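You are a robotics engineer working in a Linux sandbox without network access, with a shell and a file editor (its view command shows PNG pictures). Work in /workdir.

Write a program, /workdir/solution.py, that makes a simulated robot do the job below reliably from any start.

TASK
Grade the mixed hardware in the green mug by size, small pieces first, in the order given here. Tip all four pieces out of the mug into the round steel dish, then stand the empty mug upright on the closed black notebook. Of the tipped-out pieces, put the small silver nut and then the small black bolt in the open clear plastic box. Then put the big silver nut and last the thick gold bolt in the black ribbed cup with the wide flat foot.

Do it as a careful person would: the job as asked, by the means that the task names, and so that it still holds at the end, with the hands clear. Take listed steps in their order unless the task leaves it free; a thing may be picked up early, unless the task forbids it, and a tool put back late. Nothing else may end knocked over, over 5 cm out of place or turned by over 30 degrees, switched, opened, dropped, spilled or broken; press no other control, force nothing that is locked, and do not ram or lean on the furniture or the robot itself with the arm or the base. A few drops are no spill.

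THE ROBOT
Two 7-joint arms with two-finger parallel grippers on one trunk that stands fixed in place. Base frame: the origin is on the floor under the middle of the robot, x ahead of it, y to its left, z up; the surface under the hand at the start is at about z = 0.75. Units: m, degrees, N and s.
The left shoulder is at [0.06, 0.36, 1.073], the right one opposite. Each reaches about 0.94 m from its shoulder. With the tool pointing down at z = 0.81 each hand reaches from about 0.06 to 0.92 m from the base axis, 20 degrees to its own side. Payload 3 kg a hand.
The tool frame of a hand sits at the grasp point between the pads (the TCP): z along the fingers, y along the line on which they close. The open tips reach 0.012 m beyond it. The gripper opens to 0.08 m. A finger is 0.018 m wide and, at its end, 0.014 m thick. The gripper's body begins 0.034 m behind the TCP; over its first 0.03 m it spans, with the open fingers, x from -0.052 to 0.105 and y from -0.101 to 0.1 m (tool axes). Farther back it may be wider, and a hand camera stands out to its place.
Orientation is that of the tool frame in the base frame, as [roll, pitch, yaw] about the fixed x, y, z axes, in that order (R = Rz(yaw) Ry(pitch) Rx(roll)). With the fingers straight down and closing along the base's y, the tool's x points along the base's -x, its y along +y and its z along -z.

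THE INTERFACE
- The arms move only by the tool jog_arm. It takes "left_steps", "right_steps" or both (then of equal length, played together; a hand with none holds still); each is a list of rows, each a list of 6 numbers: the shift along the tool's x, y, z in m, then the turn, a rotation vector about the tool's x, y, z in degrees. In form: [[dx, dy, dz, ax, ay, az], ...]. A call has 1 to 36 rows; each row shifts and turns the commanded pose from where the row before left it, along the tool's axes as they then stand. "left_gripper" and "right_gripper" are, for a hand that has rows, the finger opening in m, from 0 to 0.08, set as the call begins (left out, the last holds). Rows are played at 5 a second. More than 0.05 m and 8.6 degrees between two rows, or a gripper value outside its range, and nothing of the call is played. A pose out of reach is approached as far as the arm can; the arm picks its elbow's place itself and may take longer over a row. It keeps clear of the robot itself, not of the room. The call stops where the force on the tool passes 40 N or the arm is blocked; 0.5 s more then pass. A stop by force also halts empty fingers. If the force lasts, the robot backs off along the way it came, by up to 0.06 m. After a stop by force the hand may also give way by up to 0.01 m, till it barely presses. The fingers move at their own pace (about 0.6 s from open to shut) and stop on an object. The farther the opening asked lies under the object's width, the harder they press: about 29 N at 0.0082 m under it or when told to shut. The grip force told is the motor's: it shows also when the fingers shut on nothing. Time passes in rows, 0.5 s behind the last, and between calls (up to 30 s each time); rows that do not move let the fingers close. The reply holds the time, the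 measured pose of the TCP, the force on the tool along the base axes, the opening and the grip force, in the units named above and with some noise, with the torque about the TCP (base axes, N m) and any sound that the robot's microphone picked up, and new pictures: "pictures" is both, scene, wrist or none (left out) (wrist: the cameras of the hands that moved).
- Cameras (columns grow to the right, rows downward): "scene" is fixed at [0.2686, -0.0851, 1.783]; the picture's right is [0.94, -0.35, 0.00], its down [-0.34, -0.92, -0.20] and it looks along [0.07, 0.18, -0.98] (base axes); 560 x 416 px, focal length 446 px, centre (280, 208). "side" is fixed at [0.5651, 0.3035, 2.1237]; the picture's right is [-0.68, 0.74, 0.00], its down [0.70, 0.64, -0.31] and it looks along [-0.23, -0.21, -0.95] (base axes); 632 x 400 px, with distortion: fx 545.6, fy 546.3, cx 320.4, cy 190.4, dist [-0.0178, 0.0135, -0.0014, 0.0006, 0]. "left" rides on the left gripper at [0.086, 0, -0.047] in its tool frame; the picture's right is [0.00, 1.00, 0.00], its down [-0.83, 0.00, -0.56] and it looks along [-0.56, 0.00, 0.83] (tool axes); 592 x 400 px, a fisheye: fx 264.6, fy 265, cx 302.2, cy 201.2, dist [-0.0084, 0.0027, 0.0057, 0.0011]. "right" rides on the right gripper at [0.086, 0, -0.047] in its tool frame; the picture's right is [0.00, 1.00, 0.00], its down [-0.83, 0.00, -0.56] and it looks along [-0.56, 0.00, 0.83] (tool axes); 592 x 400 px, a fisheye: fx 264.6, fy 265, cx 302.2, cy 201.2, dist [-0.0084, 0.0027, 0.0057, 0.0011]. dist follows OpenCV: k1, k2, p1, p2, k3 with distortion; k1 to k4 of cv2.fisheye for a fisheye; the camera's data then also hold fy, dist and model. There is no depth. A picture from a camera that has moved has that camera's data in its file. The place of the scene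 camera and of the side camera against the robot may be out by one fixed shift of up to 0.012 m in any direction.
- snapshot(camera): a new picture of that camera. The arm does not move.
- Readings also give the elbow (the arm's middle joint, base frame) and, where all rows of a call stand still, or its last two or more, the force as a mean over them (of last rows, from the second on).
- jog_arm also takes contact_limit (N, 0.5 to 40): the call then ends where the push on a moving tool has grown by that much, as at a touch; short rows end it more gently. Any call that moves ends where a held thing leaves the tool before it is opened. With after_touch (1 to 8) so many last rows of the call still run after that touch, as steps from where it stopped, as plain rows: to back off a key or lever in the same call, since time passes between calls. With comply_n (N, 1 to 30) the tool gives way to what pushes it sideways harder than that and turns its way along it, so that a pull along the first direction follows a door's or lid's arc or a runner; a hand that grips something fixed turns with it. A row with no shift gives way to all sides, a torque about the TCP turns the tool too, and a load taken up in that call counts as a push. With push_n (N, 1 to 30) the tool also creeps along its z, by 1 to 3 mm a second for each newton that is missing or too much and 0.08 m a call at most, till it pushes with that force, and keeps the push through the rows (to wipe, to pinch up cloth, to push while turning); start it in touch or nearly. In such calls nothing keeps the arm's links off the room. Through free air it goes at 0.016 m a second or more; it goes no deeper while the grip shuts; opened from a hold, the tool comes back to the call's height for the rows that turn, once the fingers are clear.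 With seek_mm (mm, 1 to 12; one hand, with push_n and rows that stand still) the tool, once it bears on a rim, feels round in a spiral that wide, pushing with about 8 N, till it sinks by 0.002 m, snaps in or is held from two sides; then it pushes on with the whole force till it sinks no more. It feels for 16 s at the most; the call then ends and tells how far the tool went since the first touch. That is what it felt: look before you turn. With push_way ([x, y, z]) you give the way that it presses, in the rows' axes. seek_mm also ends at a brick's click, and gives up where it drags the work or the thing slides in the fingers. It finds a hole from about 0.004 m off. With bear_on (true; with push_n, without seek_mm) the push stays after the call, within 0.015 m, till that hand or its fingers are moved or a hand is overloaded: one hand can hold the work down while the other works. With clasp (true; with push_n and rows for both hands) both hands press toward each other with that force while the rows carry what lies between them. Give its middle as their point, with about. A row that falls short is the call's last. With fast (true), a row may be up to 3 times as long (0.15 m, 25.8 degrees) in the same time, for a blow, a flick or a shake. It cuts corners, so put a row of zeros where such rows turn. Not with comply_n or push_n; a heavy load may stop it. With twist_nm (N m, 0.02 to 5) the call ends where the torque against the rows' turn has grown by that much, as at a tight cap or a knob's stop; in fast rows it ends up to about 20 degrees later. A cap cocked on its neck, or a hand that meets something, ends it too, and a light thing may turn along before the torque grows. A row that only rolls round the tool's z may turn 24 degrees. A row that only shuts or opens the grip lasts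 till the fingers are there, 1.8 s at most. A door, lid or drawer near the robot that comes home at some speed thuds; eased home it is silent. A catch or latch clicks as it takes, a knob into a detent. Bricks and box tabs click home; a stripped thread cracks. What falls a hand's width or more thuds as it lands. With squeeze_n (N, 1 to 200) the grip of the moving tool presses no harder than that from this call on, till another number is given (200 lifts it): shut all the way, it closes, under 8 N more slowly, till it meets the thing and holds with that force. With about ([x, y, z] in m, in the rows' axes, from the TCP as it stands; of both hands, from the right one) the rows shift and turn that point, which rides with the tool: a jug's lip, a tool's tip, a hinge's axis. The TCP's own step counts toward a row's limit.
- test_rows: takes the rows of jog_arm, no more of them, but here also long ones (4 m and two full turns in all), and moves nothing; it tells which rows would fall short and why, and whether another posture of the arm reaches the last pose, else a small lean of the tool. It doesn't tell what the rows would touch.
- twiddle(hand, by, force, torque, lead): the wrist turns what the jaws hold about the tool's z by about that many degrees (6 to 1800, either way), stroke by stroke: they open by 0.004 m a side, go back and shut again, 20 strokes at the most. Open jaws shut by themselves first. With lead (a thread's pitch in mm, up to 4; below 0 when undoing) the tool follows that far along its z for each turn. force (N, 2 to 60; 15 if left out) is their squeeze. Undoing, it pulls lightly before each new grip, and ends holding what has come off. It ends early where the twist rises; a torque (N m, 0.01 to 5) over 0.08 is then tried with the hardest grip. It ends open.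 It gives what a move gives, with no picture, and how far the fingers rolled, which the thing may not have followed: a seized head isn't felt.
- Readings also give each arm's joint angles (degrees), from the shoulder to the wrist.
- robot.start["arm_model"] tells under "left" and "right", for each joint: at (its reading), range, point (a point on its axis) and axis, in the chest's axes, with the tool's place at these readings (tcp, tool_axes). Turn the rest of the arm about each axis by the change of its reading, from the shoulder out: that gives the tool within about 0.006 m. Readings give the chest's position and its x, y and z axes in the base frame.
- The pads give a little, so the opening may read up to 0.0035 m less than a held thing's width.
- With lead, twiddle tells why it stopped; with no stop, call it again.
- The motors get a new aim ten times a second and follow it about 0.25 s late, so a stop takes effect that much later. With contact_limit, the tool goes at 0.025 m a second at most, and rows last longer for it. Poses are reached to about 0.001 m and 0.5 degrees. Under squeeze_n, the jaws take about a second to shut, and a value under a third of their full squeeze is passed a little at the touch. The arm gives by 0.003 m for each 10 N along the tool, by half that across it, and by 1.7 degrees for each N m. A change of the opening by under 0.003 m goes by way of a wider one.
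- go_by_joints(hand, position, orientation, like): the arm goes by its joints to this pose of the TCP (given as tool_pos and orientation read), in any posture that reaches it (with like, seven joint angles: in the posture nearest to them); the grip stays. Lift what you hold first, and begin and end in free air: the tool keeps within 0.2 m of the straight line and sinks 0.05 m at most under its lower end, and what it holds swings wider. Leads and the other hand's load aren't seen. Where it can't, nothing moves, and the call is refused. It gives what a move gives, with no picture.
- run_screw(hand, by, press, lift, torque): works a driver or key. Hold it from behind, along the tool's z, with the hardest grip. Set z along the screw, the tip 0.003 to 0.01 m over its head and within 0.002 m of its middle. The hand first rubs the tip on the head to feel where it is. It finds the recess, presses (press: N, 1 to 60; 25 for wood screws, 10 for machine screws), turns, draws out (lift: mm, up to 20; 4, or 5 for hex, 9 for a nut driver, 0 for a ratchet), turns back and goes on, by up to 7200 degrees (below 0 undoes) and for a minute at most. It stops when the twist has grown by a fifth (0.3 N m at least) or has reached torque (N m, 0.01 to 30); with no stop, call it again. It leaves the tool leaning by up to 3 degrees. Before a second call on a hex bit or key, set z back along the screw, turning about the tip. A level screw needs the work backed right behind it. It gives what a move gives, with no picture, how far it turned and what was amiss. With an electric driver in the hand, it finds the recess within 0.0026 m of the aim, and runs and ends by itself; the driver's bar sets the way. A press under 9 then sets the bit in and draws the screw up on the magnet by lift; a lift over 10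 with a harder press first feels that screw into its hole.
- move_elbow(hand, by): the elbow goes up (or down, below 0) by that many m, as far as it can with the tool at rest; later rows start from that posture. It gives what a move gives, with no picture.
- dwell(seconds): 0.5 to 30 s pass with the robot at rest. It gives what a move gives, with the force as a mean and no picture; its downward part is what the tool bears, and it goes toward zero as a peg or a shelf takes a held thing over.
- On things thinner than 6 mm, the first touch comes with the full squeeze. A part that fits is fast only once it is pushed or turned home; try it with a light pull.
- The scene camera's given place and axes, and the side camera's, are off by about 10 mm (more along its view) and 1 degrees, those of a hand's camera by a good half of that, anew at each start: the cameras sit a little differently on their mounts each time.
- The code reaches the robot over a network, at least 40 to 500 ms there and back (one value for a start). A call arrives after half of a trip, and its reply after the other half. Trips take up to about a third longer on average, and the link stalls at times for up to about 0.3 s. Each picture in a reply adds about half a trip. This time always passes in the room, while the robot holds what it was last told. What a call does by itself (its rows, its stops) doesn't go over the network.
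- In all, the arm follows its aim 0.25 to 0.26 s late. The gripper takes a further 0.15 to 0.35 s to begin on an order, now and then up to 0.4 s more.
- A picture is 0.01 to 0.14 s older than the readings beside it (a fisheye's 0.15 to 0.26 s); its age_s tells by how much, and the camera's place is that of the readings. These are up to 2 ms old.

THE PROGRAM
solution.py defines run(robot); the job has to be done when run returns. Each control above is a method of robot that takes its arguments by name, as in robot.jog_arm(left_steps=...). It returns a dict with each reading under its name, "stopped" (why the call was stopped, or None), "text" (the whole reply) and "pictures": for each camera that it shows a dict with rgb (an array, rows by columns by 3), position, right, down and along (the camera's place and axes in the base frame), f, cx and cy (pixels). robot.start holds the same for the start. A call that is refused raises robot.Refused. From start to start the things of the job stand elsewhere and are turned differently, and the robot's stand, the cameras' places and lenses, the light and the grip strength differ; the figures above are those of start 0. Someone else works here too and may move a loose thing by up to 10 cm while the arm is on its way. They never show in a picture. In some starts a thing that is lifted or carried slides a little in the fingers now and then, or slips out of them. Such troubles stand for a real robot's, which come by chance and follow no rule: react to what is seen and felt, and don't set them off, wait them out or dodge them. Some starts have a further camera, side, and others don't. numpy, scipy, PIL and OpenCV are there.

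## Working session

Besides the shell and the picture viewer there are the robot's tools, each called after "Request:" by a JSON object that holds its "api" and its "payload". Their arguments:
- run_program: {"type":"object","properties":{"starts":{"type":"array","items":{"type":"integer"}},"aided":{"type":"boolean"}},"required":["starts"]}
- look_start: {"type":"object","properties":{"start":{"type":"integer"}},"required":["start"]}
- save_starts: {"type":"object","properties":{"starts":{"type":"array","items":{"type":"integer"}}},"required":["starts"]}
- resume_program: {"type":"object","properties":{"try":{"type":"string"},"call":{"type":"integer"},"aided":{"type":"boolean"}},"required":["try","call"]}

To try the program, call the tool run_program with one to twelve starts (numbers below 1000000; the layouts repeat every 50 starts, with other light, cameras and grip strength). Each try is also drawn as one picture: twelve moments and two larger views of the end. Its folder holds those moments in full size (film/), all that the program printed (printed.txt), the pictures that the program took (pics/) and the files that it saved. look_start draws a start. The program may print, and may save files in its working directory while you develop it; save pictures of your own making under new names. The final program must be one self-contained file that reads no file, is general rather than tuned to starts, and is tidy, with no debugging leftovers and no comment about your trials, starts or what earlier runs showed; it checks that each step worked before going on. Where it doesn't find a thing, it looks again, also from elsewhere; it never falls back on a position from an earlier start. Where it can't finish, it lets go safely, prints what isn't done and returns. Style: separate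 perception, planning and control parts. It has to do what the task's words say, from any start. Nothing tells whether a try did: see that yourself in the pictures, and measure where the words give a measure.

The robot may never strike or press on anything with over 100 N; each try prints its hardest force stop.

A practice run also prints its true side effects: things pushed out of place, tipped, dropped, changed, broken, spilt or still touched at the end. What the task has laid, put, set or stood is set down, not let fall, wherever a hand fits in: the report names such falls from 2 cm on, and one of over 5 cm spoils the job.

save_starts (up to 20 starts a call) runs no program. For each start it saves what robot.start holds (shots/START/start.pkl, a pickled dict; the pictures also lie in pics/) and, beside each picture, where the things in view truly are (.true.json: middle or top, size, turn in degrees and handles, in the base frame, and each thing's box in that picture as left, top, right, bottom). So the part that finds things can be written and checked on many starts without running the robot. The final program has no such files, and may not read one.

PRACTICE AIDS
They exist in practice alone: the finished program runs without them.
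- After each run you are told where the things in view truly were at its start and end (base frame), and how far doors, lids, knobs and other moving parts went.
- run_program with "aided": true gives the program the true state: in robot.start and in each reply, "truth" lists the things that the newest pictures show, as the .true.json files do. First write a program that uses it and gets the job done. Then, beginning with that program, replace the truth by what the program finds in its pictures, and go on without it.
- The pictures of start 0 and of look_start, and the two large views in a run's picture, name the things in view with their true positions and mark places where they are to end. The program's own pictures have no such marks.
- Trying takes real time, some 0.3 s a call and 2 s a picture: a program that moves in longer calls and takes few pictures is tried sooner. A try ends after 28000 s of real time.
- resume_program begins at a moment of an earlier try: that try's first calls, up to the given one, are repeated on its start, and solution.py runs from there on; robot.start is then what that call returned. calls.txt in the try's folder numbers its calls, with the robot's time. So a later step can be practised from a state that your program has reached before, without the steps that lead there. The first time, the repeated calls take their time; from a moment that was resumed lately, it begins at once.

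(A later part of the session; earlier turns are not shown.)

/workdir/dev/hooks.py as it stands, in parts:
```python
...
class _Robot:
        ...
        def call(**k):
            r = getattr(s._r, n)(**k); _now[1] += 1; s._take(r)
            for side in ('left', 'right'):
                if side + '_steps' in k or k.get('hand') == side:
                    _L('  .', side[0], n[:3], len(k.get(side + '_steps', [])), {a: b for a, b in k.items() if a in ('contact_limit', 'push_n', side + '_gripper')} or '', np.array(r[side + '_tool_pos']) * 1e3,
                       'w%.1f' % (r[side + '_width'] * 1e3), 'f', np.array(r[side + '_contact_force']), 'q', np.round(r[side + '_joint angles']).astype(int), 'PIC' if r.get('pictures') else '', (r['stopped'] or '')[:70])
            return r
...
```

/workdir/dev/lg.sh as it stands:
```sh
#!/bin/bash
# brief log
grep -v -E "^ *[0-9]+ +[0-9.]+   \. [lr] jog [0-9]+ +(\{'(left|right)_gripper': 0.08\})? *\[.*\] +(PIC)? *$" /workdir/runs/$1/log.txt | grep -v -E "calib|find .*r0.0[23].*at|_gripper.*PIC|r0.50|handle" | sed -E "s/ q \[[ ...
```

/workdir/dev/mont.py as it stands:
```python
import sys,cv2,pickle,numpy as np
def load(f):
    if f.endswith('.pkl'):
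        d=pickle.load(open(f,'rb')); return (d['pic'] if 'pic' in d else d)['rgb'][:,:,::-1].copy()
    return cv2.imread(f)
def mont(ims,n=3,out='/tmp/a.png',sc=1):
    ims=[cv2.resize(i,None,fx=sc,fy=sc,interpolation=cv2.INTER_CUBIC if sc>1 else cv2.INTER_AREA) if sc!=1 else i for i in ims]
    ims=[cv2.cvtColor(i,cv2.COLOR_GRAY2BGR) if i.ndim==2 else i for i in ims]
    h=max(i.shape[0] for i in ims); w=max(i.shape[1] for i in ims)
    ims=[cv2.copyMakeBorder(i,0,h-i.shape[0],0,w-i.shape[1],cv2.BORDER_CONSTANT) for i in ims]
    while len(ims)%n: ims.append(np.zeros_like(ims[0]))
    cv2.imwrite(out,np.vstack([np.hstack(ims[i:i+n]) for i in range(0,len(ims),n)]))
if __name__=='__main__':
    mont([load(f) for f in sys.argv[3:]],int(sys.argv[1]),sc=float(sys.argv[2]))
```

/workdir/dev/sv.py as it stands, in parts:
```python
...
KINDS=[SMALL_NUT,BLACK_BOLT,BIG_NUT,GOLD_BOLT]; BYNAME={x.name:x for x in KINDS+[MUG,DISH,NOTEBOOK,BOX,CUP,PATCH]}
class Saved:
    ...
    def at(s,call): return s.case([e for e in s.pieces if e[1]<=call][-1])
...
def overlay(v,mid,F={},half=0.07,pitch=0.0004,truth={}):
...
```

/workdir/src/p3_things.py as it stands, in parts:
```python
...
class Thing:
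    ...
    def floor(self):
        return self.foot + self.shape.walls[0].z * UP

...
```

Request:
{"api": "run_program", "payload": {"starts": [200,203,207,209,211,213,214,215,216,217,218,219], "aided": true}}

```text
start 200: the program ran to its end; ended at 435 s after 113 calls; force stops 0; side effects: none; picture: runs/026_start200/film.png
truly, at the start (base frame, m): mug middle [0.4, -0.198, 0.797], turned -90.0 degrees; steel parts dish middle [0.37, 0.024, 0.771], turned 33.0 degrees; notebook middle [0.592, -0.081, 0.756], turned -1.0 degrees; spares box middle [0.363, 0.316, 0.78], turned 57.0 degrees; short five-millimetre bolt middle [0.381, -0.189, 0.76], turned -85.0 degrees; ten-millimetre nut middle [0.396, -0.162, 0.761], turned -90.0 degrees; ribbed end cap middle [0.54, 0.079, 0.762], turned -100.0 degrees; short eight-millimetre bolt middle [0.421, -0.184, 0.762], turned -90.0 degrees; vented controller lid middle [0.609, 0.328, 0.784], turned -61.0 degrees; black controller box middle [0.616, 0.331, 0.766], turned -69.0 degrees; big silver bolt middle [0.6, -0.3, 0.771], turned -78.0 degrees; big silver nut middle [0.6, -0.3, 0.765], turned -78.0 degrees; yellow bolt middle [0.565, -0.24, 0.768], turned -78.0 degrees; yellow nut middle [0.565, -0.24, 0.764], turned -78.0 degrees; green circuit board middle [0.68, -0.4, 0.76], turned -82.0 degrees; soldering iron middle [0.694, -0.515, 0.793], turned -90.0 degrees
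truly, at the end (base frame, m): mug middle [0.582, -0.095, 0.81], turned -129.0 degrees; steel parts dish middle [0.37, 0.024, 0.771], turned 33.0 degrees; notebook middle [0.592, -0.081, 0.756], turned -1.0 degrees; six-millimetre nut middle [0.371, 0.326, 0.756], turned 113.0 degrees; spares box middle [0.363, 0.316, 0.78], turned 57.0 degrees; short five-millimetre bolt middle [0.359, 0.276, 0.757], turned -171.0 degrees; ten-millimetre nut middle [0.541, 0.08, 0.758], turned 75.0 degrees; ribbed end cap middle [0.54, 0.079, 0.762], turned -99.0 degrees; short eight-millimetre bolt middle [0.537, 0.081, 0.766], turned -42.0 degrees; soldering iron middle [0.694, -0.515, 0.793], turned -90.0 degrees; vented controller lid middle [0.609, 0.328, 0.784], turned -61.0 degrees; soldering iron cord middle [0.631, -0.601, 0.757]; black controller box middle [0.616, 0.331, 0.766], turned -69.0 degrees; big silver bolt middle [0.6, -0.3, 0.771], turned -78.0 degrees; big silver nut middle [0.6, -0.3, 0.765], turned -78.0 degrees
truly, parts that move: controller power button slides from 0 (shut) to 2 (open) mm: -0 at the start, -0 to -0 on the way, -0 at the end

start 203: the program ran to its end; ended at 389 s after 98 calls; force stops 0; side effects: none; picture: runs/026_start203/film.png
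truly, at the start (base frame, m): mug middle [0.35, -0.298, 0.797], turned -90.0 degrees; steel parts dish middle [0.4, 0.067, 0.771], turned -92.0 degrees; notebook middle [0.636, -0.178, 0.756], turned 1.0 degrees; spares box middle [0.378, 0.37, 0.78], turned -122.0 degrees; short five-millimetre bolt middle [0.331, -0.289, 0.76], turned -85.0 degrees; ten-millimetre nut middle [0.346, -0.262, 0.761], turned -90.0 degrees; ribbed end cap middle [0.59, 0.078, 0.762], turned -143.0 degrees; short eight-millimetre bolt middle [0.371, -0.284, 0.762], turned -90.0 degrees; vented controller lid middle [0.559, 0.228, 0.784], turned -61.0 degrees; big silver bolt middle [0.55, -0.4, 0.771], turned -78.0 degrees; big silver nut middle [0.55, -0.4, 0.765], turned -78.0 degrees; black controller box middle [0.566, 0.231, 0.766], turned -69.0 degrees; yellow bolt middle [0.515, -0.34, 0.768], turned -78.0 degrees; yellow nut middle [0.515, -0.34, 0.764], turned -78.0 degrees; green circuit board middle [0.63, -0.5, 0.76], turned -82.0 degrees; soldering iron middle [0.644, -0.615, 0.793], turned -90.0 degrees
truly, at the end (base frame, m): mug middle [0.625, -0.19, 0.81], turned -139.0 degrees; steel parts dish middle [0.4, 0.067, 0.771], turned -92.0 degrees; notebook middle [0.636, -0.178, 0.756], turned 1.0 degrees; spares box middle [0.378, 0.37, 0.78], turned -122.0 degrees; ten-millimetre nut middle [0.594, 0.071, 0.762], turned -6.0 degrees; ribbed end cap middle [0.59, 0.078, 0.762], turned -143.0 degrees; short eight-millimetre bolt middle [0.593, 0.083, 0.759], turned 177.0 degrees; big silver bolt middle [0.55, -0.4, 0.771], turned -78.0 degrees; big silver nut middle [0.55, -0.4, 0.765], turned -78.0 degrees; yellow bolt middle [0.515, -0.34, 0.768], turned -78.0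 degrees; yellow nut middle [0.515, -0.34, 0.764], turned -78.0 degrees; soldering iron middle [0.644, -0.615, 0.793], turned -90.0 degrees; green circuit board middle [0.63, -0.5, 0.76], turned -82.0 degrees; black controller box cord middle [0.667, 0.478, 0.764]; soldering iron cord middle [0.581, -0.701, 0.757]; controller plug middle [0.768, 0.6, 0.88], turned -90.0 degrees
truly, parts that move: controller power button slides from 0 (shut) to 2 (open) mm: -0 at the start, -0 to -0 on the way, -0 at the end; touch pad slides from 0 (shut) to 1 (open) mm: -0 at the start, -0 to -0 on the way, -0 at the end

start 207: the program ran to its end; ended at 533 s after 132 calls; force stops 0; side effects: none; picture: runs/026_start207/film.png
truly, at the start (base frame, m): mug middle [0.35, -0.248, 0.797], turned -90.0 degrees; steel parts dish middle [0.317, -0.054, 0.771], turned -124.0 degrees; notebook middle [0.587, -0.151, 0.756], turned -82.0 degrees; spares box middle [0.325, 0.25, 0.78], turned -124.0 degrees; short five-millimetre bolt middle [0.331, -0.239, 0.76], turned -85.0 degrees; ten-millimetre nut middle [0.346, -0.212, 0.761], turned -90.0 degrees; ribbed end cap middle [0.686, 0.034, 0.762], turned -4.0 degrees; short eight-millimetre bolt middle [0.371, -0.234, 0.762], turned -90.0 degrees; yellow bolt middle [0.515, -0.29, 0.768], turned -78.0 degrees; big silver bolt middle [0.55, -0.35, 0.771], turned -78.0 degrees; big silver nut middle [0.55, -0.35, 0.765], turned -78.0 degrees; green circuit board middle [0.63, -0.45, 0.76], turned -82.0 degrees; soldering iron middle [0.644, -0.565, 0.793], turned -90.0 degrees
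truly, at the end (base frame, m): mug middle [0.576, -0.161, 0.81], turned -134.0 degrees; steel parts dish middle [0.317, -0.055, 0.771], turned -124.0 degrees; notebook middle [0.587, -0.151, 0.756], turned -82.0 degrees; spares box middle [0.325, 0.25, 0.78], turned -124.0 degrees; ten-millimetre nut middle [0.685, 0.038, 0.758], turned -25.0 degrees; ribbed end cap middle [0.687, 0.037, 0.762], turned -3.0 degrees; short eight-millimetre bolt middle [0.691, 0.039, 0.766], turned 5.0 degrees; soldering iron middle [0.644, -0.565, 0.793], turned -90.0 degrees; big silver bolt middle [0.55, -0.35, 0.771], turned -78.0 degrees; big silver nut middle [0.55, -0.35, 0.765], turned -78.0 degrees; yellow bolt middle [0.515, -0.29, 0.768], turned -78.0 degrees; yellow nut middle [0.515, -0.29, 0.764], turned -78.0 degrees; green circuit board middle [0.63, -0.45, 0.76], turned -82.0 degrees; soldering iron cord middle [0.581, -0.651, 0.757]; vented controller lid middle [0.559, 0.278, 0.784], turned -61.0 degrees; long six-millimetre bolt middle [0.645, 0.463, 0.754], turned 110.0 degrees
truly, parts that move: touch pad slides from 0 (shut) to 1 (open) mm: -0 at the start, -0 to -0 on the way, -0 at the end; controller power button slides from 0 (shut) to 2 (open) mm: -0 at the start, -0 to -0 on the way, -0 at the end
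290 the small black bolt is not in the clear box: the fingers have missed the small black bolt; trying again

start 209: the program ran to its end; ended at 528 s after 135 calls; force stops 0; side effects: none; picture: runs/026_start209/film.png
truly, at the start (base frame, m): mug middle [0.35, -0.248, 0.797], turned -90.0 degrees; steel parts dish middle [0.303, -0.012, 0.771], turned -9.0 degrees; notebook middle [0.58, -0.143, 0.756], turned -3.0 degrees; spares box middle [0.363, 0.386, 0.78], turned -49.0 degrees; short five-millimetre bolt middle [0.331, -0.239, 0.76], turned -85.0 degrees; ten-millimetre nut middle [0.346, -0.212, 0.761], turned -90.0 degrees; ribbed end cap middle [0.689, 0.108, 0.762], turned 6.0 degrees; short eight-millimetre bolt middle [0.371, -0.234, 0.762], turned -90.0 degrees; big silver bolt middle [0.55, -0.35, 0.771], turned -78.0 degrees; big silver nut middle [0.55, -0.35, 0.765], turned -78.0 degrees; yellow bolt middle [0.515, -0.29, 0.768], turned -78.0 degrees; soldering iron middle [0.644, -0.565, 0.793], turned -90.0 degrees; green circuit board middle [0.63, -0.45, 0.76], turned -82.0 degrees
truly, at the end (base frame, m): mug middle [0.57, -0.153, 0.81], turned -133.0 degrees; steel parts dish middle [0.303, -0.012, 0.771], turned -9.0 degrees; notebook middle [0.58, -0.143, 0.756], turned -3.0 degrees; spares box middle [0.363, 0.386, 0.78], turned -49.0 degrees; ten-millimetre nut middle [0.689, 0.105, 0.758], turned 158.0 degrees; ribbed end cap middle [0.689, 0.108, 0.762], turned 6.0 degrees; short eight-millimetre bolt middle [0.682, 0.12, 0.759], turned 39.0 degrees; soldering iron middle [0.644, -0.565, 0.793], turned -90.0 degrees; big silver bolt middle [0.55, -0.35, 0.771], turned -78.0 degrees; big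 silver nut middle [0.55, -0.35, 0.765], turned -78.0 degrees; yellow bolt middle [0.515, -0.29, 0.768], turned -78.0 degrees; yellow nut middle [0.515, -0.29, 0.764], turned -78.0 degrees; green circuit board middle [0.63, -0.45, 0.76], turned -82.0 degrees; soldering iron cord middle [0.581, -0.651, 0.757]; vented controller lid middle [0.559, 0.278, 0.784], turned -61.0 degrees; soldering iron rest middle [0.65, -0.565, 0.778], turned -90.0 degrees
truly, parts that move: touch pad slides from 0 (shut) to 1 (open) mm: -0 at the start, -0 to -0 on the way, -0 at the end; controller power button slides from 0 (shut) to 2 (open) mm: -0 at the start, -0 to -0 on the way, -0 at the end

start 211: the program ran to its end; ended at 376 s after 98 calls; force stops 0; side effects: none; picture: runs/026_start211/film.png
truly, at the start (base frame, m): mug middle [0.35, -0.298, 0.797], turned -90.0 degrees; steel parts dish middle [0.34, -0.107, 0.771], turned -134.0 degrees; notebook middle [0.586, -0.201, 0.756], turned -1.0 degrees; spares box middle [0.367, 0.144, 0.78], turned -36.0 degrees; ten-millimetre nut middle [0.346, -0.262, 0.761], turned -90.0 degrees; ribbed end cap middle [0.726, 0.156, 0.762], turned -19.0 degrees; short eight-millimetre bolt middle [0.371, -0.284, 0.762], turned -90.0 degrees; big silver bolt middle [0.55, -0.4, 0.771], turned -78.0 degrees; big silver nut middle [0.55, -0.4, 0.765], turned -78.0 degrees; yellow bolt middle [0.515, -0.34, 0.768], turned -78.0 degrees; yellow nut middle [0.515, -0.34, 0.764], turned -78.0 degrees; small black pot middle [0.839, 0.023, 0.767], turned -90.0 degrees; vented controller lid middle [0.559, 0.228, 0.784], turned -61.0 degrees; soldering iron middle [0.644, -0.615, 0.793], turned -90.0 degrees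; black controller box middle [0.566, 0.231, 0.766], turned -69.0 degrees; green circuit board middle [0.63, -0.5, 0.76], turned -82.0 degrees
truly, at the end (base frame, m): mug middle [0.573, -0.213, 0.81], turned -140.0 degrees; steel parts dish middle [0.34, -0.107, 0.771], turned -133.0 degrees; notebook middle [0.586, -0.201, 0.756], turned -1.0 degrees; six-millimetre nut middle [0.37, 0.143, 0.756], turned 10.0 degrees; spares box middle [0.367, 0.144, 0.78], turned -36.0 degrees; short five-millimetre bolt middle [0.347, 0.159, 0.757], turned -35.0 degrees; ten-millimetre nut middle [0.727, 0.157, 0.758], turned 17.0 degrees; ribbed end cap middle [0.726, 0.156, 0.762], turned -19.0 degrees; short eight-millimetre bolt middle [0.73, 0.155, 0.766], turned 165.0 degrees; big silver bolt middle [0.55, -0.4, 0.771], turned -78.0 degrees; big silver nut middle [0.55, -0.4, 0.765], turned -78.0 degrees; yellow bolt middle [0.515, -0.34, 0.768], turned -78.0 degrees; yellow nut middle [0.515, -0.34, 0.764], turned -78.0 degrees; soldering iron middle [0.644, -0.615, 0.793], turned -90.0 degrees; green circuit board middle [0.63, -0.5, 0.76], turned -82.0 degrees; black controller box cord middle [0.667, 0.478, 0.764]
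truly, parts that move: controller power button slides from 0 (shut) to 2 (open) mm: -0 at the start, -0 to -0 on the way, -0 at the end; touch pad slides from 0 (shut) to 1 (open) mm: -0 at the start, -0 to -0 on the way, -0 at the end

start 213: the program ran to its end; ended at 446 s after 112 calls; force stops 0; side effects: none; picture: runs/026_start213/film.png
truly, at the start (base frame, m): mug middle [0.35, -0.248, 0.797], turned -90.0 degrees; steel parts dish middle [0.287, -0.001, 0.771], turned 179.0 degrees; notebook middle [0.586, -0.102, 0.756], turned 5.0 degrees; spares box middle [0.38, 0.212, 0.78], turned -107.0 degrees; short five-millimetre bolt middle [0.331, -0.239, 0.76], turned -85.0 degrees; ten-millimetre nut middle [0.346, -0.212, 0.761], turned -90.0 degrees; ribbed end cap middle [0.737, 0.151, 0.762], turned 89.0 degrees; short eight-millimetre bolt middle [0.371, -0.234, 0.762], turned -90.0 degrees; yellow bolt middle [0.515, -0.29, 0.768], turned -78.0 degrees; yellow nut middle [0.515, -0.29, 0.764], turned -78.0 degrees; big silver bolt middle [0.55, -0.35, 0.771], turned -78.0 degrees; big silver nut middle [0.55, -0.35, 0.765], turned -78.0 degrees; vented controller lid middle [0.559, 0.278, 0.784], turned -61.0 degrees; black controller box middle [0.566, 0.281, 0.766], turned -69.0 degrees; green circuit board middle [0.63, -0.45, 0.76], turned -82.0 degrees; soldering iron middle [0.644, -0.565, 0.793], turned -90.0 degrees
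truly, at the end (base frame, m): mug middle [0.574, -0.111, 0.81], turned -134.0 degrees; steel parts dish middle [0.287, -0.001, 0.771], turned 179.0 degrees; notebook middle [0.586, -0.102, 0.756], turned 5.0 degrees; six-millimetre nut middle [0.381, 0.21, 0.756], turned -133.0 degrees; spares box middle [0.38, 0.212, 0.78], turned -107.0 degrees; short five-millimetre bolt middle [0.392, 0.235, 0.757], turned -118.0 degrees; ten-millimetre nut middle [0.749, 0.16, 0.758], turned -141.0 degrees; ribbed end cap middle [0.737, 0.151, 0.762], turned 89.0 degrees; short eight-millimetre bolt middle [0.737, 0.145, 0.759], turned 155.0 degrees; soldering iron middle [0.644, -0.565, 0.793], turned -90.0 degrees; big silver bolt middle [0.55, -0.35, 0.771], turned -78.0 degrees; big silver nut middle [0.55, -0.35, 0.765], turned -78.0 degrees; yellow bolt middle [0.515, -0.29, 0.768], turned -78.0 degrees; yellow nut middle [0.515, -0.29, 0.764], turned -78.0 degrees; green circuit board middle [0.63, -0.45, 0.76], turned -82.0 degrees; soldering iron cord middle [0.581, -0.651, 0.757]
truly, parts that move: controller power button slides from 0 (shut) to 2 (open) mm: -0 at the start, -0 to -0 on the way, -0 at the end; touch pad slides from 0 (shut) to 1 (open) mm: -0 at the start, -0 to -0 on the way, -0 at the end

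start 214: the program ran to its end; ended at 401 s after 104 calls; force stops 0; side effects: none; picture: runs/026_start214/film.png
truly, at the start (base frame, m): mug middle [0.4, -0.248, 0.797], turned -90.0 degrees; steel parts dish middle [0.453, 0.04, 0.771], turned -25.0 degrees; notebook middle [0.63, -0.185, 0.756], turned -89.0 degrees; spares box middle [0.384, 0.359, 0.78], turned 168.0 degrees; short five-millimetre bolt middle [0.381, -0.239, 0.76], turned -85.0 degrees; ten-millimetre nut middle [0.396, -0.212, 0.761], turned -90.0 degrees; ribbed end cap middle [0.716, 0.034, 0.762], turned -140.0 degrees; short eight-millimetre bolt middle [0.421, -0.234, 0.762], turned -90.0 degrees; yellow bolt middle [0.565, -0.29, 0.768], turned -78.0 degrees; yellow nut middle [0.565, -0.29, 0.764], turned -78.0 degrees; big silver bolt middle [0.6, -0.35, 0.771], turned -78.0 degrees; big silver nut middle [0.6, -0.35, 0.765], turned -78.0 degrees; vented controller lid middle [0.609, 0.278, 0.784], turned -61.0 degrees; black controller box middle [0.616, 0.281, 0.766], turned -69.0 degrees; green circuit board middle [0.68, -0.45, 0.76], turned -82.0 degrees; soldering iron middle [0.694, -0.565, 0.793], turned -90.0 degrees
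truly, at the end (base frame, m): mug middle [0.618, -0.193, 0.81], turned -138.0 degrees; steel parts dish middle [0.453, 0.04, 0.771], turned -25.0 degrees; notebook middle [0.63, -0.185, 0.756], turned -89.0 degrees; spares box middle [0.384, 0.359, 0.78], turned 168.0 degrees; ten-millimetre nut middle [0.705, 0.039, 0.762], turned -28.0 degrees; ribbed end cap middle [0.716, 0.034, 0.762], turned -140.0 degrees; short eight-millimetre bolt middle [0.719, 0.025, 0.759], turned -111.0 degrees; soldering iron middle [0.694, -0.565, 0.793], turned -90.0 degrees; big silver bolt middle [0.6, -0.35, 0.771], turned -78.0 degrees; big silver nut middle [0.6, -0.35, 0.765], turned -78.0 degrees; yellow bolt middle [0.565, -0.29, 0.768], turned -78.0 degrees; yellow nut middle [0.565, -0.29, 0.764], turned -78.0 degrees; vented controller lid middle [0.609, 0.278, 0.784], turned -61.0 degrees; soldering iron cord middle [0.631, -0.651, 0.757]; green circuit board middle [0.68, -0.45, 0.76], turned -82.0 degrees
truly, parts that move: controller power button slides from 0 (shut) to 2 (open) mm: -0 at the start, -0 to -0 on the way, -0 at the end
299 the big silver nut is not in the black cup: the arm has fallen short; trying again

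start 215: the program ran to its end; ended at 632 s after 148 calls; force stops 1, the hardest at 40 N; side effects: none; picture: runs/026_start215/film.png
truly, at the start (base frame, m): mug middle [0.35, -0.248, 0.797], turned -90.0 degrees; steel parts dish middle [0.305, -0.047, 0.771], turned 125.0 degrees; notebook middle [0.564, -0.034, 0.756], turned 5.0 degrees; spares box middle [0.358, 0.298, 0.78], turned 133.0 degrees; short five-millimetre bolt middle [0.331, -0.239, 0.76], turned -85.0 degrees; ten-millimetre nut middle [0.346, -0.212, 0.761], turned -90.0 degrees; ribbed end cap middle [0.746, 0.044, 0.762], turned 103.0 degrees; short eight-millimetre bolt middle [0.371, -0.234, 0.762], turned -90.0 degrees; big silver bolt middle [0.55, -0.35, 0.771], turned -78.0 degrees; big silver nut middle [0.55, -0.35, 0.765], turned -78.0 degrees; soldering iron middle [0.644, -0.565, 0.793], turned -90.0 degrees; yellow bolt middle [0.515, -0.29, 0.768], turned -78.0 degrees; yellow nut middle [0.515, -0.29, 0.764], turned -78.0 degrees; green circuit board middle [0.63, -0.45, 0.76], turned -82.0 degrees; vented controller lid middle [0.559, 0.278, 0.784], turned -61.0 degrees; black controller box middle [0.566, 0.281, 0.766], turned -69.0 degrees
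truly, at the end (base frame, m): mug middle [0.558, -0.047, 0.81], turned -122.0 degrees; steel parts dish middle [0.305, -0.046, 0.771], turned 126.0 degrees; notebook middle [0.564, -0.034, 0.756], turned 5.0 degrees; spares box middle [0.358, 0.298, 0.78], turned 133.0 degrees; short five-millimetre bolt middle [0.342, 0.311, 0.757], turned -167.0 degrees; ten-millimetre nut middle [0.75, 0.043, 0.758], turned 95.0 degrees; ribbed end cap middle [0.746, 0.044, 0.762], turned 103.0 degrees; short eight-millimetre bolt middle [0.742, 0.041, 0.766], turned 11.0 degrees; soldering iron middle [0.644, -0.565, 0.793], turned -90.0 degrees; big silver bolt middle [0.55, -0.35, 0.771], turned -78.0 degrees; big silver nut middle [0.55, -0.35, 0.765], turned -78.0 degrees; yellow bolt middle [0.515, -0.29, 0.768], turned -78.0 degrees; yellow nut middle [0.515, -0.29, 0.764], turned -78.0 degrees; green circuit board middle [0.63, -0.45, 0.76], turned -82.0 degrees; soldering iron cord middle [0.581, -0.651, 0.757]; vented controller lid middle [0.559, 0.278, 0.784], turned -61.0 degrees
truly, parts that move: controller power button slides from 0 (shut) to 2 (open) mm: -0 at the start, -0 to -0 on the way, -0 at the end; touch pad slides from 0 (shut) to 1 (open) mm: -0 at the start, -0 to -0 on the way, -0 at the end
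350 the small black bolt is not in the clear box: the fingers have missed the small black bolt; trying again

start 216: the program ran to its end; ended at 434 s after 112 calls; force stops 0; side effects: none; picture: runs/026_start216/film.png
truly, at the start (base frame, m): mug middle [0.55, -0.248, 0.797], turned -90.0 degrees; steel parts dish middle [0.557, 0.048, 0.771], turned 86.0 degrees; notebook middle [0.803, -0.13, 0.756], turned -14.0 degrees; spares box middle [0.552, 0.385, 0.78], turned 25.0 degrees; ten-millimetre nut middle [0.546, -0.212, 0.761], turned -90.0 degrees; ribbed end cap middle [0.695, 0.098, 0.762], turned -15.0 degrees; short eight-millimetre bolt middle [0.571, -0.234, 0.762], turned -90.0 degrees; vented controller lid middle [0.759, 0.278, 0.784], turned -61.0 degrees; yellow bolt middle [0.715, -0.29, 0.768], turned -78.0 degrees; yellow nut middle [0.715, -0.29, 0.764], turned -78.0 degrees; big silver bolt middle [0.75, -0.35, 0.771], turned -78.0 degrees; big silver nut middle [0.75, -0.35, 0.765], turned -78.0 degrees; black controller box middle [0.766, 0.281, 0.766], turned -69.0 degrees; green circuit board middle [0.83, -0.45, 0.76], turned -82.0 degrees
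truly, at the end (base frame, m): mug middle [0.793, -0.14, 0.81], turned -138.0 degrees; steel parts dish middle [0.557, 0.048, 0.771], turned 86.0 degrees; notebook middle [0.803, -0.13, 0.756], turned -14.0 degrees; six-millimetre nut middle [0.552, 0.383, 0.759], turned 153.0 degrees; spares box middle [0.552, 0.385, 0.78], turned 25.0 degrees; short five-millimetre bolt middle [0.575, 0.394, 0.757], turned 19.0 degrees; ten-millimetre nut middle [0.681, 0.09, 0.762], turned -157.0 degrees; ribbed end cap middle [0.695, 0.098, 0.762], turned -15.0 degrees; short eight-millimetre bolt middle [0.694, 0.107, 0.759], turned -6.0 degrees
truly, parts that move: controller power button slides from 0 (shut) to 2 (open) mm: -0 at the start, -0 to -0 on the way, -0 at the end; touch pad slides from 0 (shut) to 1 (open) mm: -0 at the start, -0 to -0 on the way, -0 at the end

start 217: the program ran to its end; ended at 511 s after 126 calls; force stops 0; side effects: none; picture: runs/026_start217/film.png
truly, at the start (base frame, m): mug middle [0.35, -0.248, 0.797], turned -90.0 degrees; steel parts dish middle [0.363, -0.022, 0.771], turned -2.0 degrees; notebook middle [0.627, -0.17, 0.756], turned -175.0 degrees; six-millimetre nut middle [0.348, -0.248, 0.759], turned -90.0 degrees; spares box middle [0.313, 0.222, 0.78], turned -46.0 degrees; short five-millimetre bolt middle [0.331, -0.239, 0.76], turned -85.0 degrees; ten-millimetre nut middle [0.346, -0.212, 0.761], turned -90.0 degrees; ribbed end cap middle [0.534, 0.077, 0.762], turned 96.0 degrees; short eight-millimetre bolt middle [0.371, -0.234, 0.762], turned -90.0 degrees; yellow bolt middle [0.515, -0.29, 0.768], turned -78.0 degrees; yellow nut middle [0.515, -0.29, 0.764], turned -78.0 degrees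; big silver bolt middle [0.55, -0.35, 0.771], turned -78.0 degrees; big silver nut middle [0.55, -0.35, 0.765], turned -78.0 degrees; small black pot middle [0.84, 0.073, 0.767], turned -90.0 degrees; green circuit board middle [0.63, -0.45, 0.76], turned -82.0 degrees; vented controller lid middle [0.559, 0.278, 0.784], turned -61.0 degrees
truly, at the end (base frame, m): mug middle [0.611, -0.183, 0.81], turned -135.0 degrees; steel parts dish middle [0.359, -0.022, 0.771], turned -2.0 degrees; notebook middle [0.627, -0.17, 0.756], turned -175.0 degrees; six-millimetre nut middle [0.33, 0.204, 0.759], turned -64.0 degrees; spares box middle [0.313, 0.222, 0.78], turned -46.0 degrees; short five-millimetre bolt middle [0.304, -0.039, 0.767], turned 111.0 degrees; ten-millimetre nut middle [0.306, -0.031, 0.772], turned -33.0 degrees; ribbed end cap middle [0.534, 0.077, 0.762], turned 96.0 degrees; short eight-millimetre bolt middle [0.356, 0.017, 0.769], turned 116.0 degrees; soldering iron middle [0.644, -0.565, 0.793], turned -90.0 degrees; big silver bolt middle [0.55, -0.35, 0.771], turned -78.0 degrees; big silver nut middle [0.55, -0.35, 0.765], turned -78.0 degrees; yellow bolt middle [0.515, -0.29, 0.768], turned -78.0 degrees; yellow nut middle [0.515, -0.29, 0.764], turned -78.0 degrees; green circuit board middle [0.63, -0.45, 0.76], turned -82.0 degrees; soldering iron cord middle [0.581, -0.651, 0.757]
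truly, parts that move: controller power button slides from 0 (shut) to 2 (open) mm: -0 at the start, -0 to -0 on the way, -0 at the end; touch pad slides from 0 (shut) to 1 (open) mm: -0 at the start, -0 to -0 on the way, -0 at the end
228 the small black bolt is not in the clear box: the fingers have missed the big silver nut; trying again
269 the small black bolt is not in the clear box: the fingers have missed the big silver nut; trying again
309 the small black bolt is not in the clear box: the fingers have missed the big silver nut; trying again
502 Stopped: the small black bolt is nowhere to be seen. Not done: put the small black bolt in the clear box; put the big silver nut in the black cup; put the thick gold bolt in the black cup.

start 218: the program ran to its end; ended at 424 s after 112 calls; force stops 0; side effects: none; picture: runs/026_start218/film.png
truly, at the start (base frame, m): mug middle [0.35, -0.298, 0.797], turned -90.0 degrees; steel parts dish middle [0.296, -0.084, 0.771], turned 46.0 degrees; notebook middle [0.587, -0.166, 0.756], turned -82.0 degrees; six-millimetre nut middle [0.348, -0.298, 0.759], turned -90.0 degrees; spares box middle [0.3, 0.195, 0.78], turned -94.0 degrees; short five-millimetre bolt middle [0.331, -0.289, 0.76], turned -85.0 degrees; ten-millimetre nut middle [0.346, -0.262, 0.761], turned -90.0 degrees; ribbed end cap middle [0.77, 0.122, 0.762], turned -89.0 degrees; short eight-millimetre bolt middle [0.371, -0.284, 0.762], turned -90.0 degrees; yellow bolt middle [0.515, -0.34, 0.768], turned -78.0 degrees; yellow nut middle [0.515, -0.34, 0.764], turned -78.0 degrees; vented controller lid middle [0.559, 0.228, 0.784], turned -61.0 degrees; big silver bolt middle [0.55, -0.4, 0.771], turned -78.0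 degrees; big silver nut middle [0.55, -0.4, 0.765], turned -78.0 degrees; black controller box middle [0.566, 0.231, 0.766], turned -69.0 degrees; green circuit board middle [0.63, -0.5, 0.76], turned -82.0 degrees
truly, at the end (base frame, m): mug middle [0.576, -0.178, 0.81], turned -135.0 degrees; steel parts dish middle [0.296, -0.084, 0.771], turned 46.0 degrees; notebook middle [0.587, -0.166, 0.756], turned -82.0 degrees; spares box middle [0.3, 0.195, 0.78], turned -94.0 degrees; ten-millimetre nut middle [0.768, 0.12, 0.762], turned -18.0 degrees; ribbed end cap middle [0.77, 0.122, 0.762], turned -89.0 degrees; short eight-millimetre bolt middle [0.774, 0.136, 0.76], turned -10.0 degrees; big silver bolt middle [0.55, -0.4, 0.771], turned -78.0 degrees; big silver nut middle [0.55, -0.4, 0.765], turned -78.0 degrees; yellow bolt middle [0.515, -0.34, 0.768], turned -78.0 degrees; yellow nut middle [0.515, -0.34, 0.764], turned -78.0 degrees; soldering iron middle [0.644, -0.615, 0.793], turned -90.0 degrees; green circuit board middle [0.63, -0.5, 0.76], turned -82.0 degrees; black controller box cord middle [0.667, 0.478, 0.764]; long six-millimetre bolt middle [0.645, 0.413, 0.754], turned 110.0 degrees; soldering iron cord middle [0.581, -0.701, 0.757]
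truly, parts that move: controller power button slides from 0 (shut) to 2 (open) mm: -0 at the start, -0 to -0 on the way, -0 at the end; touch pad slides from 0 (shut) to 1 (open) mm: -0 at the start, -0 to -0 on the way, -0 at the end; ctrl key slides from 0 (shut) to 1 (open) mm: -0 at the start, -0 to -0 on the way, -0 at the end

start 219: the program ran to its end; ended at 485 s after 121 calls; force stops 0; side effects: none; picture: runs/026_start219/film.png
truly, at the start (base frame, m): mug middle [0.35, -0.248, 0.797], turned -90.0 degrees; steel parts dish middle [0.303, -0.065, 0.771], turned -15.0 degrees; notebook middle [0.602, -0.118, 0.756], turned 177.0 degrees; spares box middle [0.329, 0.296, 0.78], turned 61.0 degrees; ten-millimetre nut middle [0.346, -0.212, 0.761], turned -90.0 degrees; ribbed end cap middle [0.509, 0.075, 0.762], turned 80.0 degrees; short eight-millimetre bolt middle [0.371, -0.234, 0.762], turned -90.0 degrees; vented controller lid middle [0.559, 0.278, 0.784], turned -61.0 degrees; big silver bolt middle [0.55, -0.35, 0.771], turned -78.0 degrees; big silver nut middle [0.55, -0.35, 0.765], turned -78.0 degrees; black controller box middle [0.566, 0.281, 0.766], turned -69.0 degrees; soldering iron middle [0.644, -0.565, 0.793], turned -90.0 degrees; yellow bolt middle [0.515, -0.29, 0.768], turned -78.0 degrees; yellow nut middle [0.515, -0.29, 0.764], turned -78.0 degrees; green circuit board middle [0.63, -0.45, 0.76], turned -82.0 degrees
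truly, at the end (base frame, m): mug middle [0.589, -0.128, 0.81], turned -133.0 degrees; steel parts dish middle [0.303, -0.065, 0.771], turned -15.0 degrees; notebook middle [0.602, -0.118, 0.756], turned 177.0 degrees; six-millimetre nut middle [0.32, 0.325, 0.756], turned -109.0 degrees; spares box middle [0.329, 0.296, 0.78], turned 61.0 degrees; short five-millimetre bolt middle [0.312, 0.279, 0.757], turned -48.0 degrees; ten-millimetre nut middle [0.509, 0.077, 0.758], turned 87.0 degrees; ribbed end cap middle [0.509, 0.075, 0.762], turned 80.0 degrees; short eight-millimetre bolt middle [0.509, 0.076, 0.766], turned 148.0 degrees; soldering iron middle [0.644, -0.565, 0.793], turned -90.0 degrees; big silver bolt middle [0.55, -0.35, 0.771], turned -78.0 degrees; big silver nut middle [0.55, -0.35, 0.765], turned -78.0 degrees; yellow bolt middle [0.515, -0.29, 0.768], turned -78.0 degrees; yellow nut middle [0.515, -0.29, 0.764], turned -78.0 degrees; green circuit board middle [0.63, -0.45, 0.76], turned -82.0 degrees; soldering iron cord middle [0.581, -0.651, 0.757]
truly, parts that move: controller power button slides from 0 (shut) to 2 (open) mm: -0 at the start, -0 to -0 on the way, -0 at the end; touch pad slides from 0 (shut) to 1 (open) mm: -0 at the start, -0 to -0 on the way, -0 at the end
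```

```bash
cd /workdir && dev/lg.sh 026_start217 140 | sed -n '17,100p'
```

```text
30 piece small nut 0.67 tilt 3 at [-2. -8.2 2.8] err [1.4 0.4 0.7]
30 piece black bolt UNSEEN true [-53.4 -15.6 3.1]
30 piece big nut 0.53 tilt 23 at [-47.9 -4.3 7.2] err [0.5 0.3 0.1]
30 piece gold bolt 0.95 tilt 96 at [-3.8 38.8 5.9] err [1.6 0.4 0.8]
30 grasp small nut firm cost -0.0 width 10.0 open 20.0 at [362.4 -30.6 777.2] lean 0 0.2s
32 . l 7 c: 3.0 [363.3 -31.6 782.7] w19.8 
33 . l 4 c: 3.0 [362.5 -30.2 777. ] w19.8 
34 . l 3 g: 0.0 [362.6 -30.2 777.2] w9.3 
36 find clear box 1 r0.12 z750 0.50 at [314. 221.2] err [1. -0.8]
36 release clear box at [18. -19. 29.] tips 17.0 lean 4 3.5s
38 . l 14 c: 3.0 [332.4 202.7 782.7] w9.3 
39 . l 3 g: 0.0133 [332.4 202.8 782.6] w13.2 
43 piece clear box | small nut 0.42 tilt 85 at [17.4 -17.2 5.1] err [1.4 -0. -0.5]
48 piece black bolt UNSEEN true [-52.6 -15.6 3.1]
48 piece big nut 0.55 tilt 24 at [-47.1 -4.8 7.3] err [0.5 -0.2 0.2]
48 piece gold bolt 1.01 tilt 93 at [-3.3 38.8 6.1] err [1.3 0.4 1. ]
48 grasp big nut firm cost 1.3 width 19.4 open 27.5 at [321. -26.8 777.2] lean 0 0.4s
50 . l 5 c: 3.0 [321.6 -27.1 791.8] w27.8 
51 . l 8 c: 3.0 [320.7 -27.9 784.4] w27.8 STOP7
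52 . l 3 g: 0.0275 [320.8 -26.9 784.4] w27.8 
53 PRINT the black bolt is not in the clear box: the fingers have missed the big nut; trying again
58 piece black bolt 0.75 tilt 97 at [-53.1 -14.8 4.1] err [1.3 -0.2 1. ]
58 piece big nut 0.56 tilt 17 at [-46.3 -3.6 7.3] err [1.1 0. 1.2]
58 piece gold bolt 0.95 tilt 92 at [-3.9 38.8 6.8] err [1.5 0.4 1.7]
58 grasp black bolt None 0.2s
58 grasp black bolt None 0.2s
58 grasp big nut cost 5.1 width 18.3 open 29.1 at [328.4 -24. 777.2] lean 0 0.5s
60 . l 6 c: 3.0 [328.8 -24. 790.5] w28.7 
61 . l 8 c: 3.0 [328.8 -23.8 777.3] w28.7 
62 . l 3 g: 0.0 [329. -24. 776.9] w0.1 
63 . l 3 g: 0.0291 [329. -24. 776.9] w29.1 
64 PRINT the black bolt is not in the clear box: the fingers have missed the big nut; trying again
69 piece black bolt 0.68 tilt 91 at [-54.2 -16.5 3.9] err [1.4 -0.1 0.8]
69 piece big nut 0.54 tilt 24 at [-52.8 -3.5 7.8] err [0.8 -0.1 0.7]
69 piece gold bolt 1.04 tilt 95 at [-3.2 38.7 6.1] err [1.4 0.1 1. ]
69 grasp big nut cost 13.0 width 17.0 open 23.2 at [322.4 -22. 777.2] lean 0 0.4s
71 . l 5 c: 3.0 [322.2 -21.9 790.7] w24.0 
72 . l 8 c: 3.0 [322.5 -22. 777.3] w24.0 
73 . l 3 g: 0.0 [322.2 -22.1 777.5] w0.0 
74 . l 3 g: 0.0231 [322.1 -22.1 777.4] w23.0 
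75 PRINT the black bolt is not in the clear box: the fingers have missed the big nut; trying again
80 piece black bolt UNSEEN true [-55.6 -17.4 3.1]
80 piece big nut 0.53 tilt 31 at [-52.2 -9.5 8.3] err [1.4 -0.1 0.2]
80 piece gold bolt 0.99 tilt 94 at [-2.5 38.5 6. ] err [1.1 -0.1 0.9]
85 piece black bolt UNSEEN true [-55.6 -17.4 3.1]
85 piece big nut 0.51 tilt 32 at [-52.3 -9.6 8.5] err [1.3 -0.2 0.4]
85 piece gold bolt 0.94 tilt 93 at [-2.3 38.7 6.2] err [1.3 0.1 1.1]
90 piece table | black bolt UNSEEN true [-155.6 -17.4 16.6]
95 piece table | black bolt UNSEEN true [44.4 -17.4 16.6]
100 piece table | black bolt UNSEEN true [-5.6 69.2 16.6]
105 piece table | black bolt UNSEEN true [-5.6 -104. 16.6]
110 piece table | black bolt UNSEEN true [-105.6 -104. 16.6]
115 piece table | black bolt UNSEEN true [-105.6 69.2 16.6]
120 piece black cup | black bolt UNSEEN true [-230.8 -116.2 13.6]
125 piece clear box | black bolt UNSEEN true [-10. -260.2 13.6]
125 piece clear box | small nut 0.34 tilt 87 at [17.4 -17.3 5.1] err [1.4 -0.1 -0.5]
125 PRINT Stopped: the black bolt is nowhere to be seen. Not done: put the small black bolt in the clear box; put the big nut in the black c
126 END
```

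```bash
cd /workdir && cat dev/t11.py | head -30; sed -n 1,60p dev/sv.py; cat dev/resume.py dev/resume.json
```

```text
# show the views of one saved inspection: t11.py run call
from sv import *
s=Saved(sys.argv[1]); V,K,site,F,T=s.at(int(sys.argv[2]))
ims=[cv2.resize(bgr(v,1.2),(444,300),interpolation=cv2.INTER_AREA) for v in V]
ov=[cv2.resize(overlay(v,site.floor,F,half=0.09,truth=T),(300,300),interpolation=cv2.INTER_AREA) for v in V]
for v in V: print((v.eye-site.floor)*1e3)
mont([np.hstack([a,b]) for a,b in zip(ims,ov)],2)
import sys,pickle,glob,os,time
sys.path.insert(0,'/workdir/dev')
from mont import mont
for f in sorted(glob.glob('/workdir/src/p[0-7]_*.py')): exec(compile(open(f).read(),f,'exec'))
np.set_printoptions(precision=1,suppress=True,linewidth=160)
KINDS=[SMALL_NUT,BLACK_BOLT,BIG_NUT,GOLD_BOLT]; BYNAME={x.name:x for x in KINDS+[MUG,DISH,NOTEBOOK,BOX,CUP,PATCH]}
class Saved:
    def __init__(s,name):
        s.name=name; s.S=pickle.load(open(f'/workdir/runs/{name}/saved.pkl','rb'))
        s.pics={e[1]:e[2] for e in s.S if e[0]=='pic'}; s.mount={e[1]:e[2] for e in s.S if e[0]=='mount'}
        s.pieces=[e for e in s.S if e[0]=='pieces']; s.things=[e for e in s.S if e[0]=='thing']
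    def view(s,call,side=None):
        r=dict(s.pics[call]); side=side or list(r['pictures'])[0]
        r['pictures']={side:{**r['pictures'][side],'rgb':cv2.imdecode(r['pictures'][side]['rgb'],1)}}
        return View(r,side,s.mount[side])
    def case(s,e):
        return [s.view(*k) for k in e[2]],[BYNAME[n] for n in e[3]],Thing(BYNAME[e[4][0]],e[4][1],e[4][2],1),{BYNAME[n]:Piece(BYNAME[n],*p) for n,p in e[5].items()},{BYNAME[n]:c for n,c in e[6].items()}
    def at(s,call): return s.case([e for e in s.pieces if e[1]<=call][-1])
def bgr(v,g=1.0): return (v.rgb*g).clip(0,255).astype(np.uint8)[:,:,::-1].copy()
def u8(a,lo,hi): return np.clip((a-lo)/(hi-lo)*255,0,255).astype(np.uint8)
def overlay(v,mid,F={},half=0.07,pitch=0.0004,truth={}):
    s=Sheet(v,mid,half,pitch); im=bgr(s,1.4)
    for k,col in zip(KINDS,((0,0,255),(255,0,255),(0,255,0),(255,255,0))):
        if k in F:
            for part in k.parts:
                q=(s.pixel(F[k].placed(part))*16).astype(np.int32); a,b=np.split(q,2)
                cv2.polylines(im,[a,b]+[np.array(x) for x in zip(a,b)][::(1 if len(a)==6 else 4)],True,col,1,cv2.LINE_AA,4)
        if truth.get(k) is not None: cv2.circle(im,tuple(int(x) for x in s.pixel(truth[k])),2,col,-1)
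    return im

def _resumed(robot):
    import json
    name, call, done = json.load(open('/workdir/dev/resume.json'))
    S = _pk.load(open(f'/workdir/runs/{name}/saved.pkl', 'rb')); _now[1] = call
    robot.start['_call'] = call
    bench = Bench(robot); by = {x.name: x for x in (MUG, DISH, NOTEBOOK, BOX, CUP)}
    for e in S:
        if e[0] == 'mount': getattr(bench, e[1]).mount = e[2]; _saved.append(e)
        if e[0] == 'thing' and e[1] <= call and e[6] and (e[5] > 0.05) and (by[e[3]] is not MUG or e[6][2] > 0.3):
            bench.things[by[e[3]]] = Thing(by[e[3]], *e[6])
    bench.table = bench.things[DISH].foot[2]
    g = Grading(bench)
    for kind, _ in ORDER[:done]: g.loose.remove(kind)
    for kind, shape in ORDER[done:]: g.run(kind, shape)
    bench.park(g.hand)
_run = _resumed
["011_start6",58,0]
```

```bash
cd /workdir && cat dev/mont.py; cat > dev/t31.py <<'E'
# zoomed maps round a piece: t31.py run call[,call..] kindname
from sv import *
s=Saved(sys.argv[1]); ims=[]
for c in sys.argv[2].split(','):
    V,K,site,F,T=s.at(int(c)); k=[k for k in KINDS if sys.argv[3] in k.name][0]
    mid=at(T[k],site.floor[2])
    for i,v in enumerate(V):
        im=overlay(v,mid,F if i in (0,) else {},half=0.035,pitch=0.00028,truth=T if i==0 else {}); ims.append(im)
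mont(ims,5)
E
cd dev && OMP_NUM_THREADS=1 python3 t31.py 026_start217 48,58,80 black
```

```text
import sys,cv2,pickle,numpy as np
def load(f):
    if f.endswith('.pkl'):
        d=pickle.load(open(f,'rb')); return (d['pic'] if 'pic' in d else d)['rgb'][:,:,::-1].copy()
    return cv2.imread(f)
def mont(ims,n=3,out='/tmp/a.png',sc=1):
    ims=[cv2.resize(i,None,fx=sc,fy=sc,interpolation=cv2.INTER_CUBIC if sc>1 else cv2.INTER_AREA) if sc!=1 else i for i in ims]
    ims=[cv2.cvtColor(i,cv2.COLOR_GRAY2BGR) if i.ndim==2 else i for i in ims]
    h=max(i.shape[0] for i in ims); w=max(i.shape[1] for i in ims)
    ims=[cv2.copyMakeBorder(i,0,h-i.shape[0],0,w-i.shape[1],cv2.BORDER_CONSTANT) for i in ims]
    while len(ims)%n: ims.append(np.zeros_like(ims[0]))
    cv2.imwrite(out,np.vstack([np.hstack(ims[i:i+n]) for i in range(0,len(ims),n)]))
if __name__=='__main__':
    mont([load(f) for f in sys.argv[3:]],int(sys.argv[1]),sc=float(sys.argv[2]))
```

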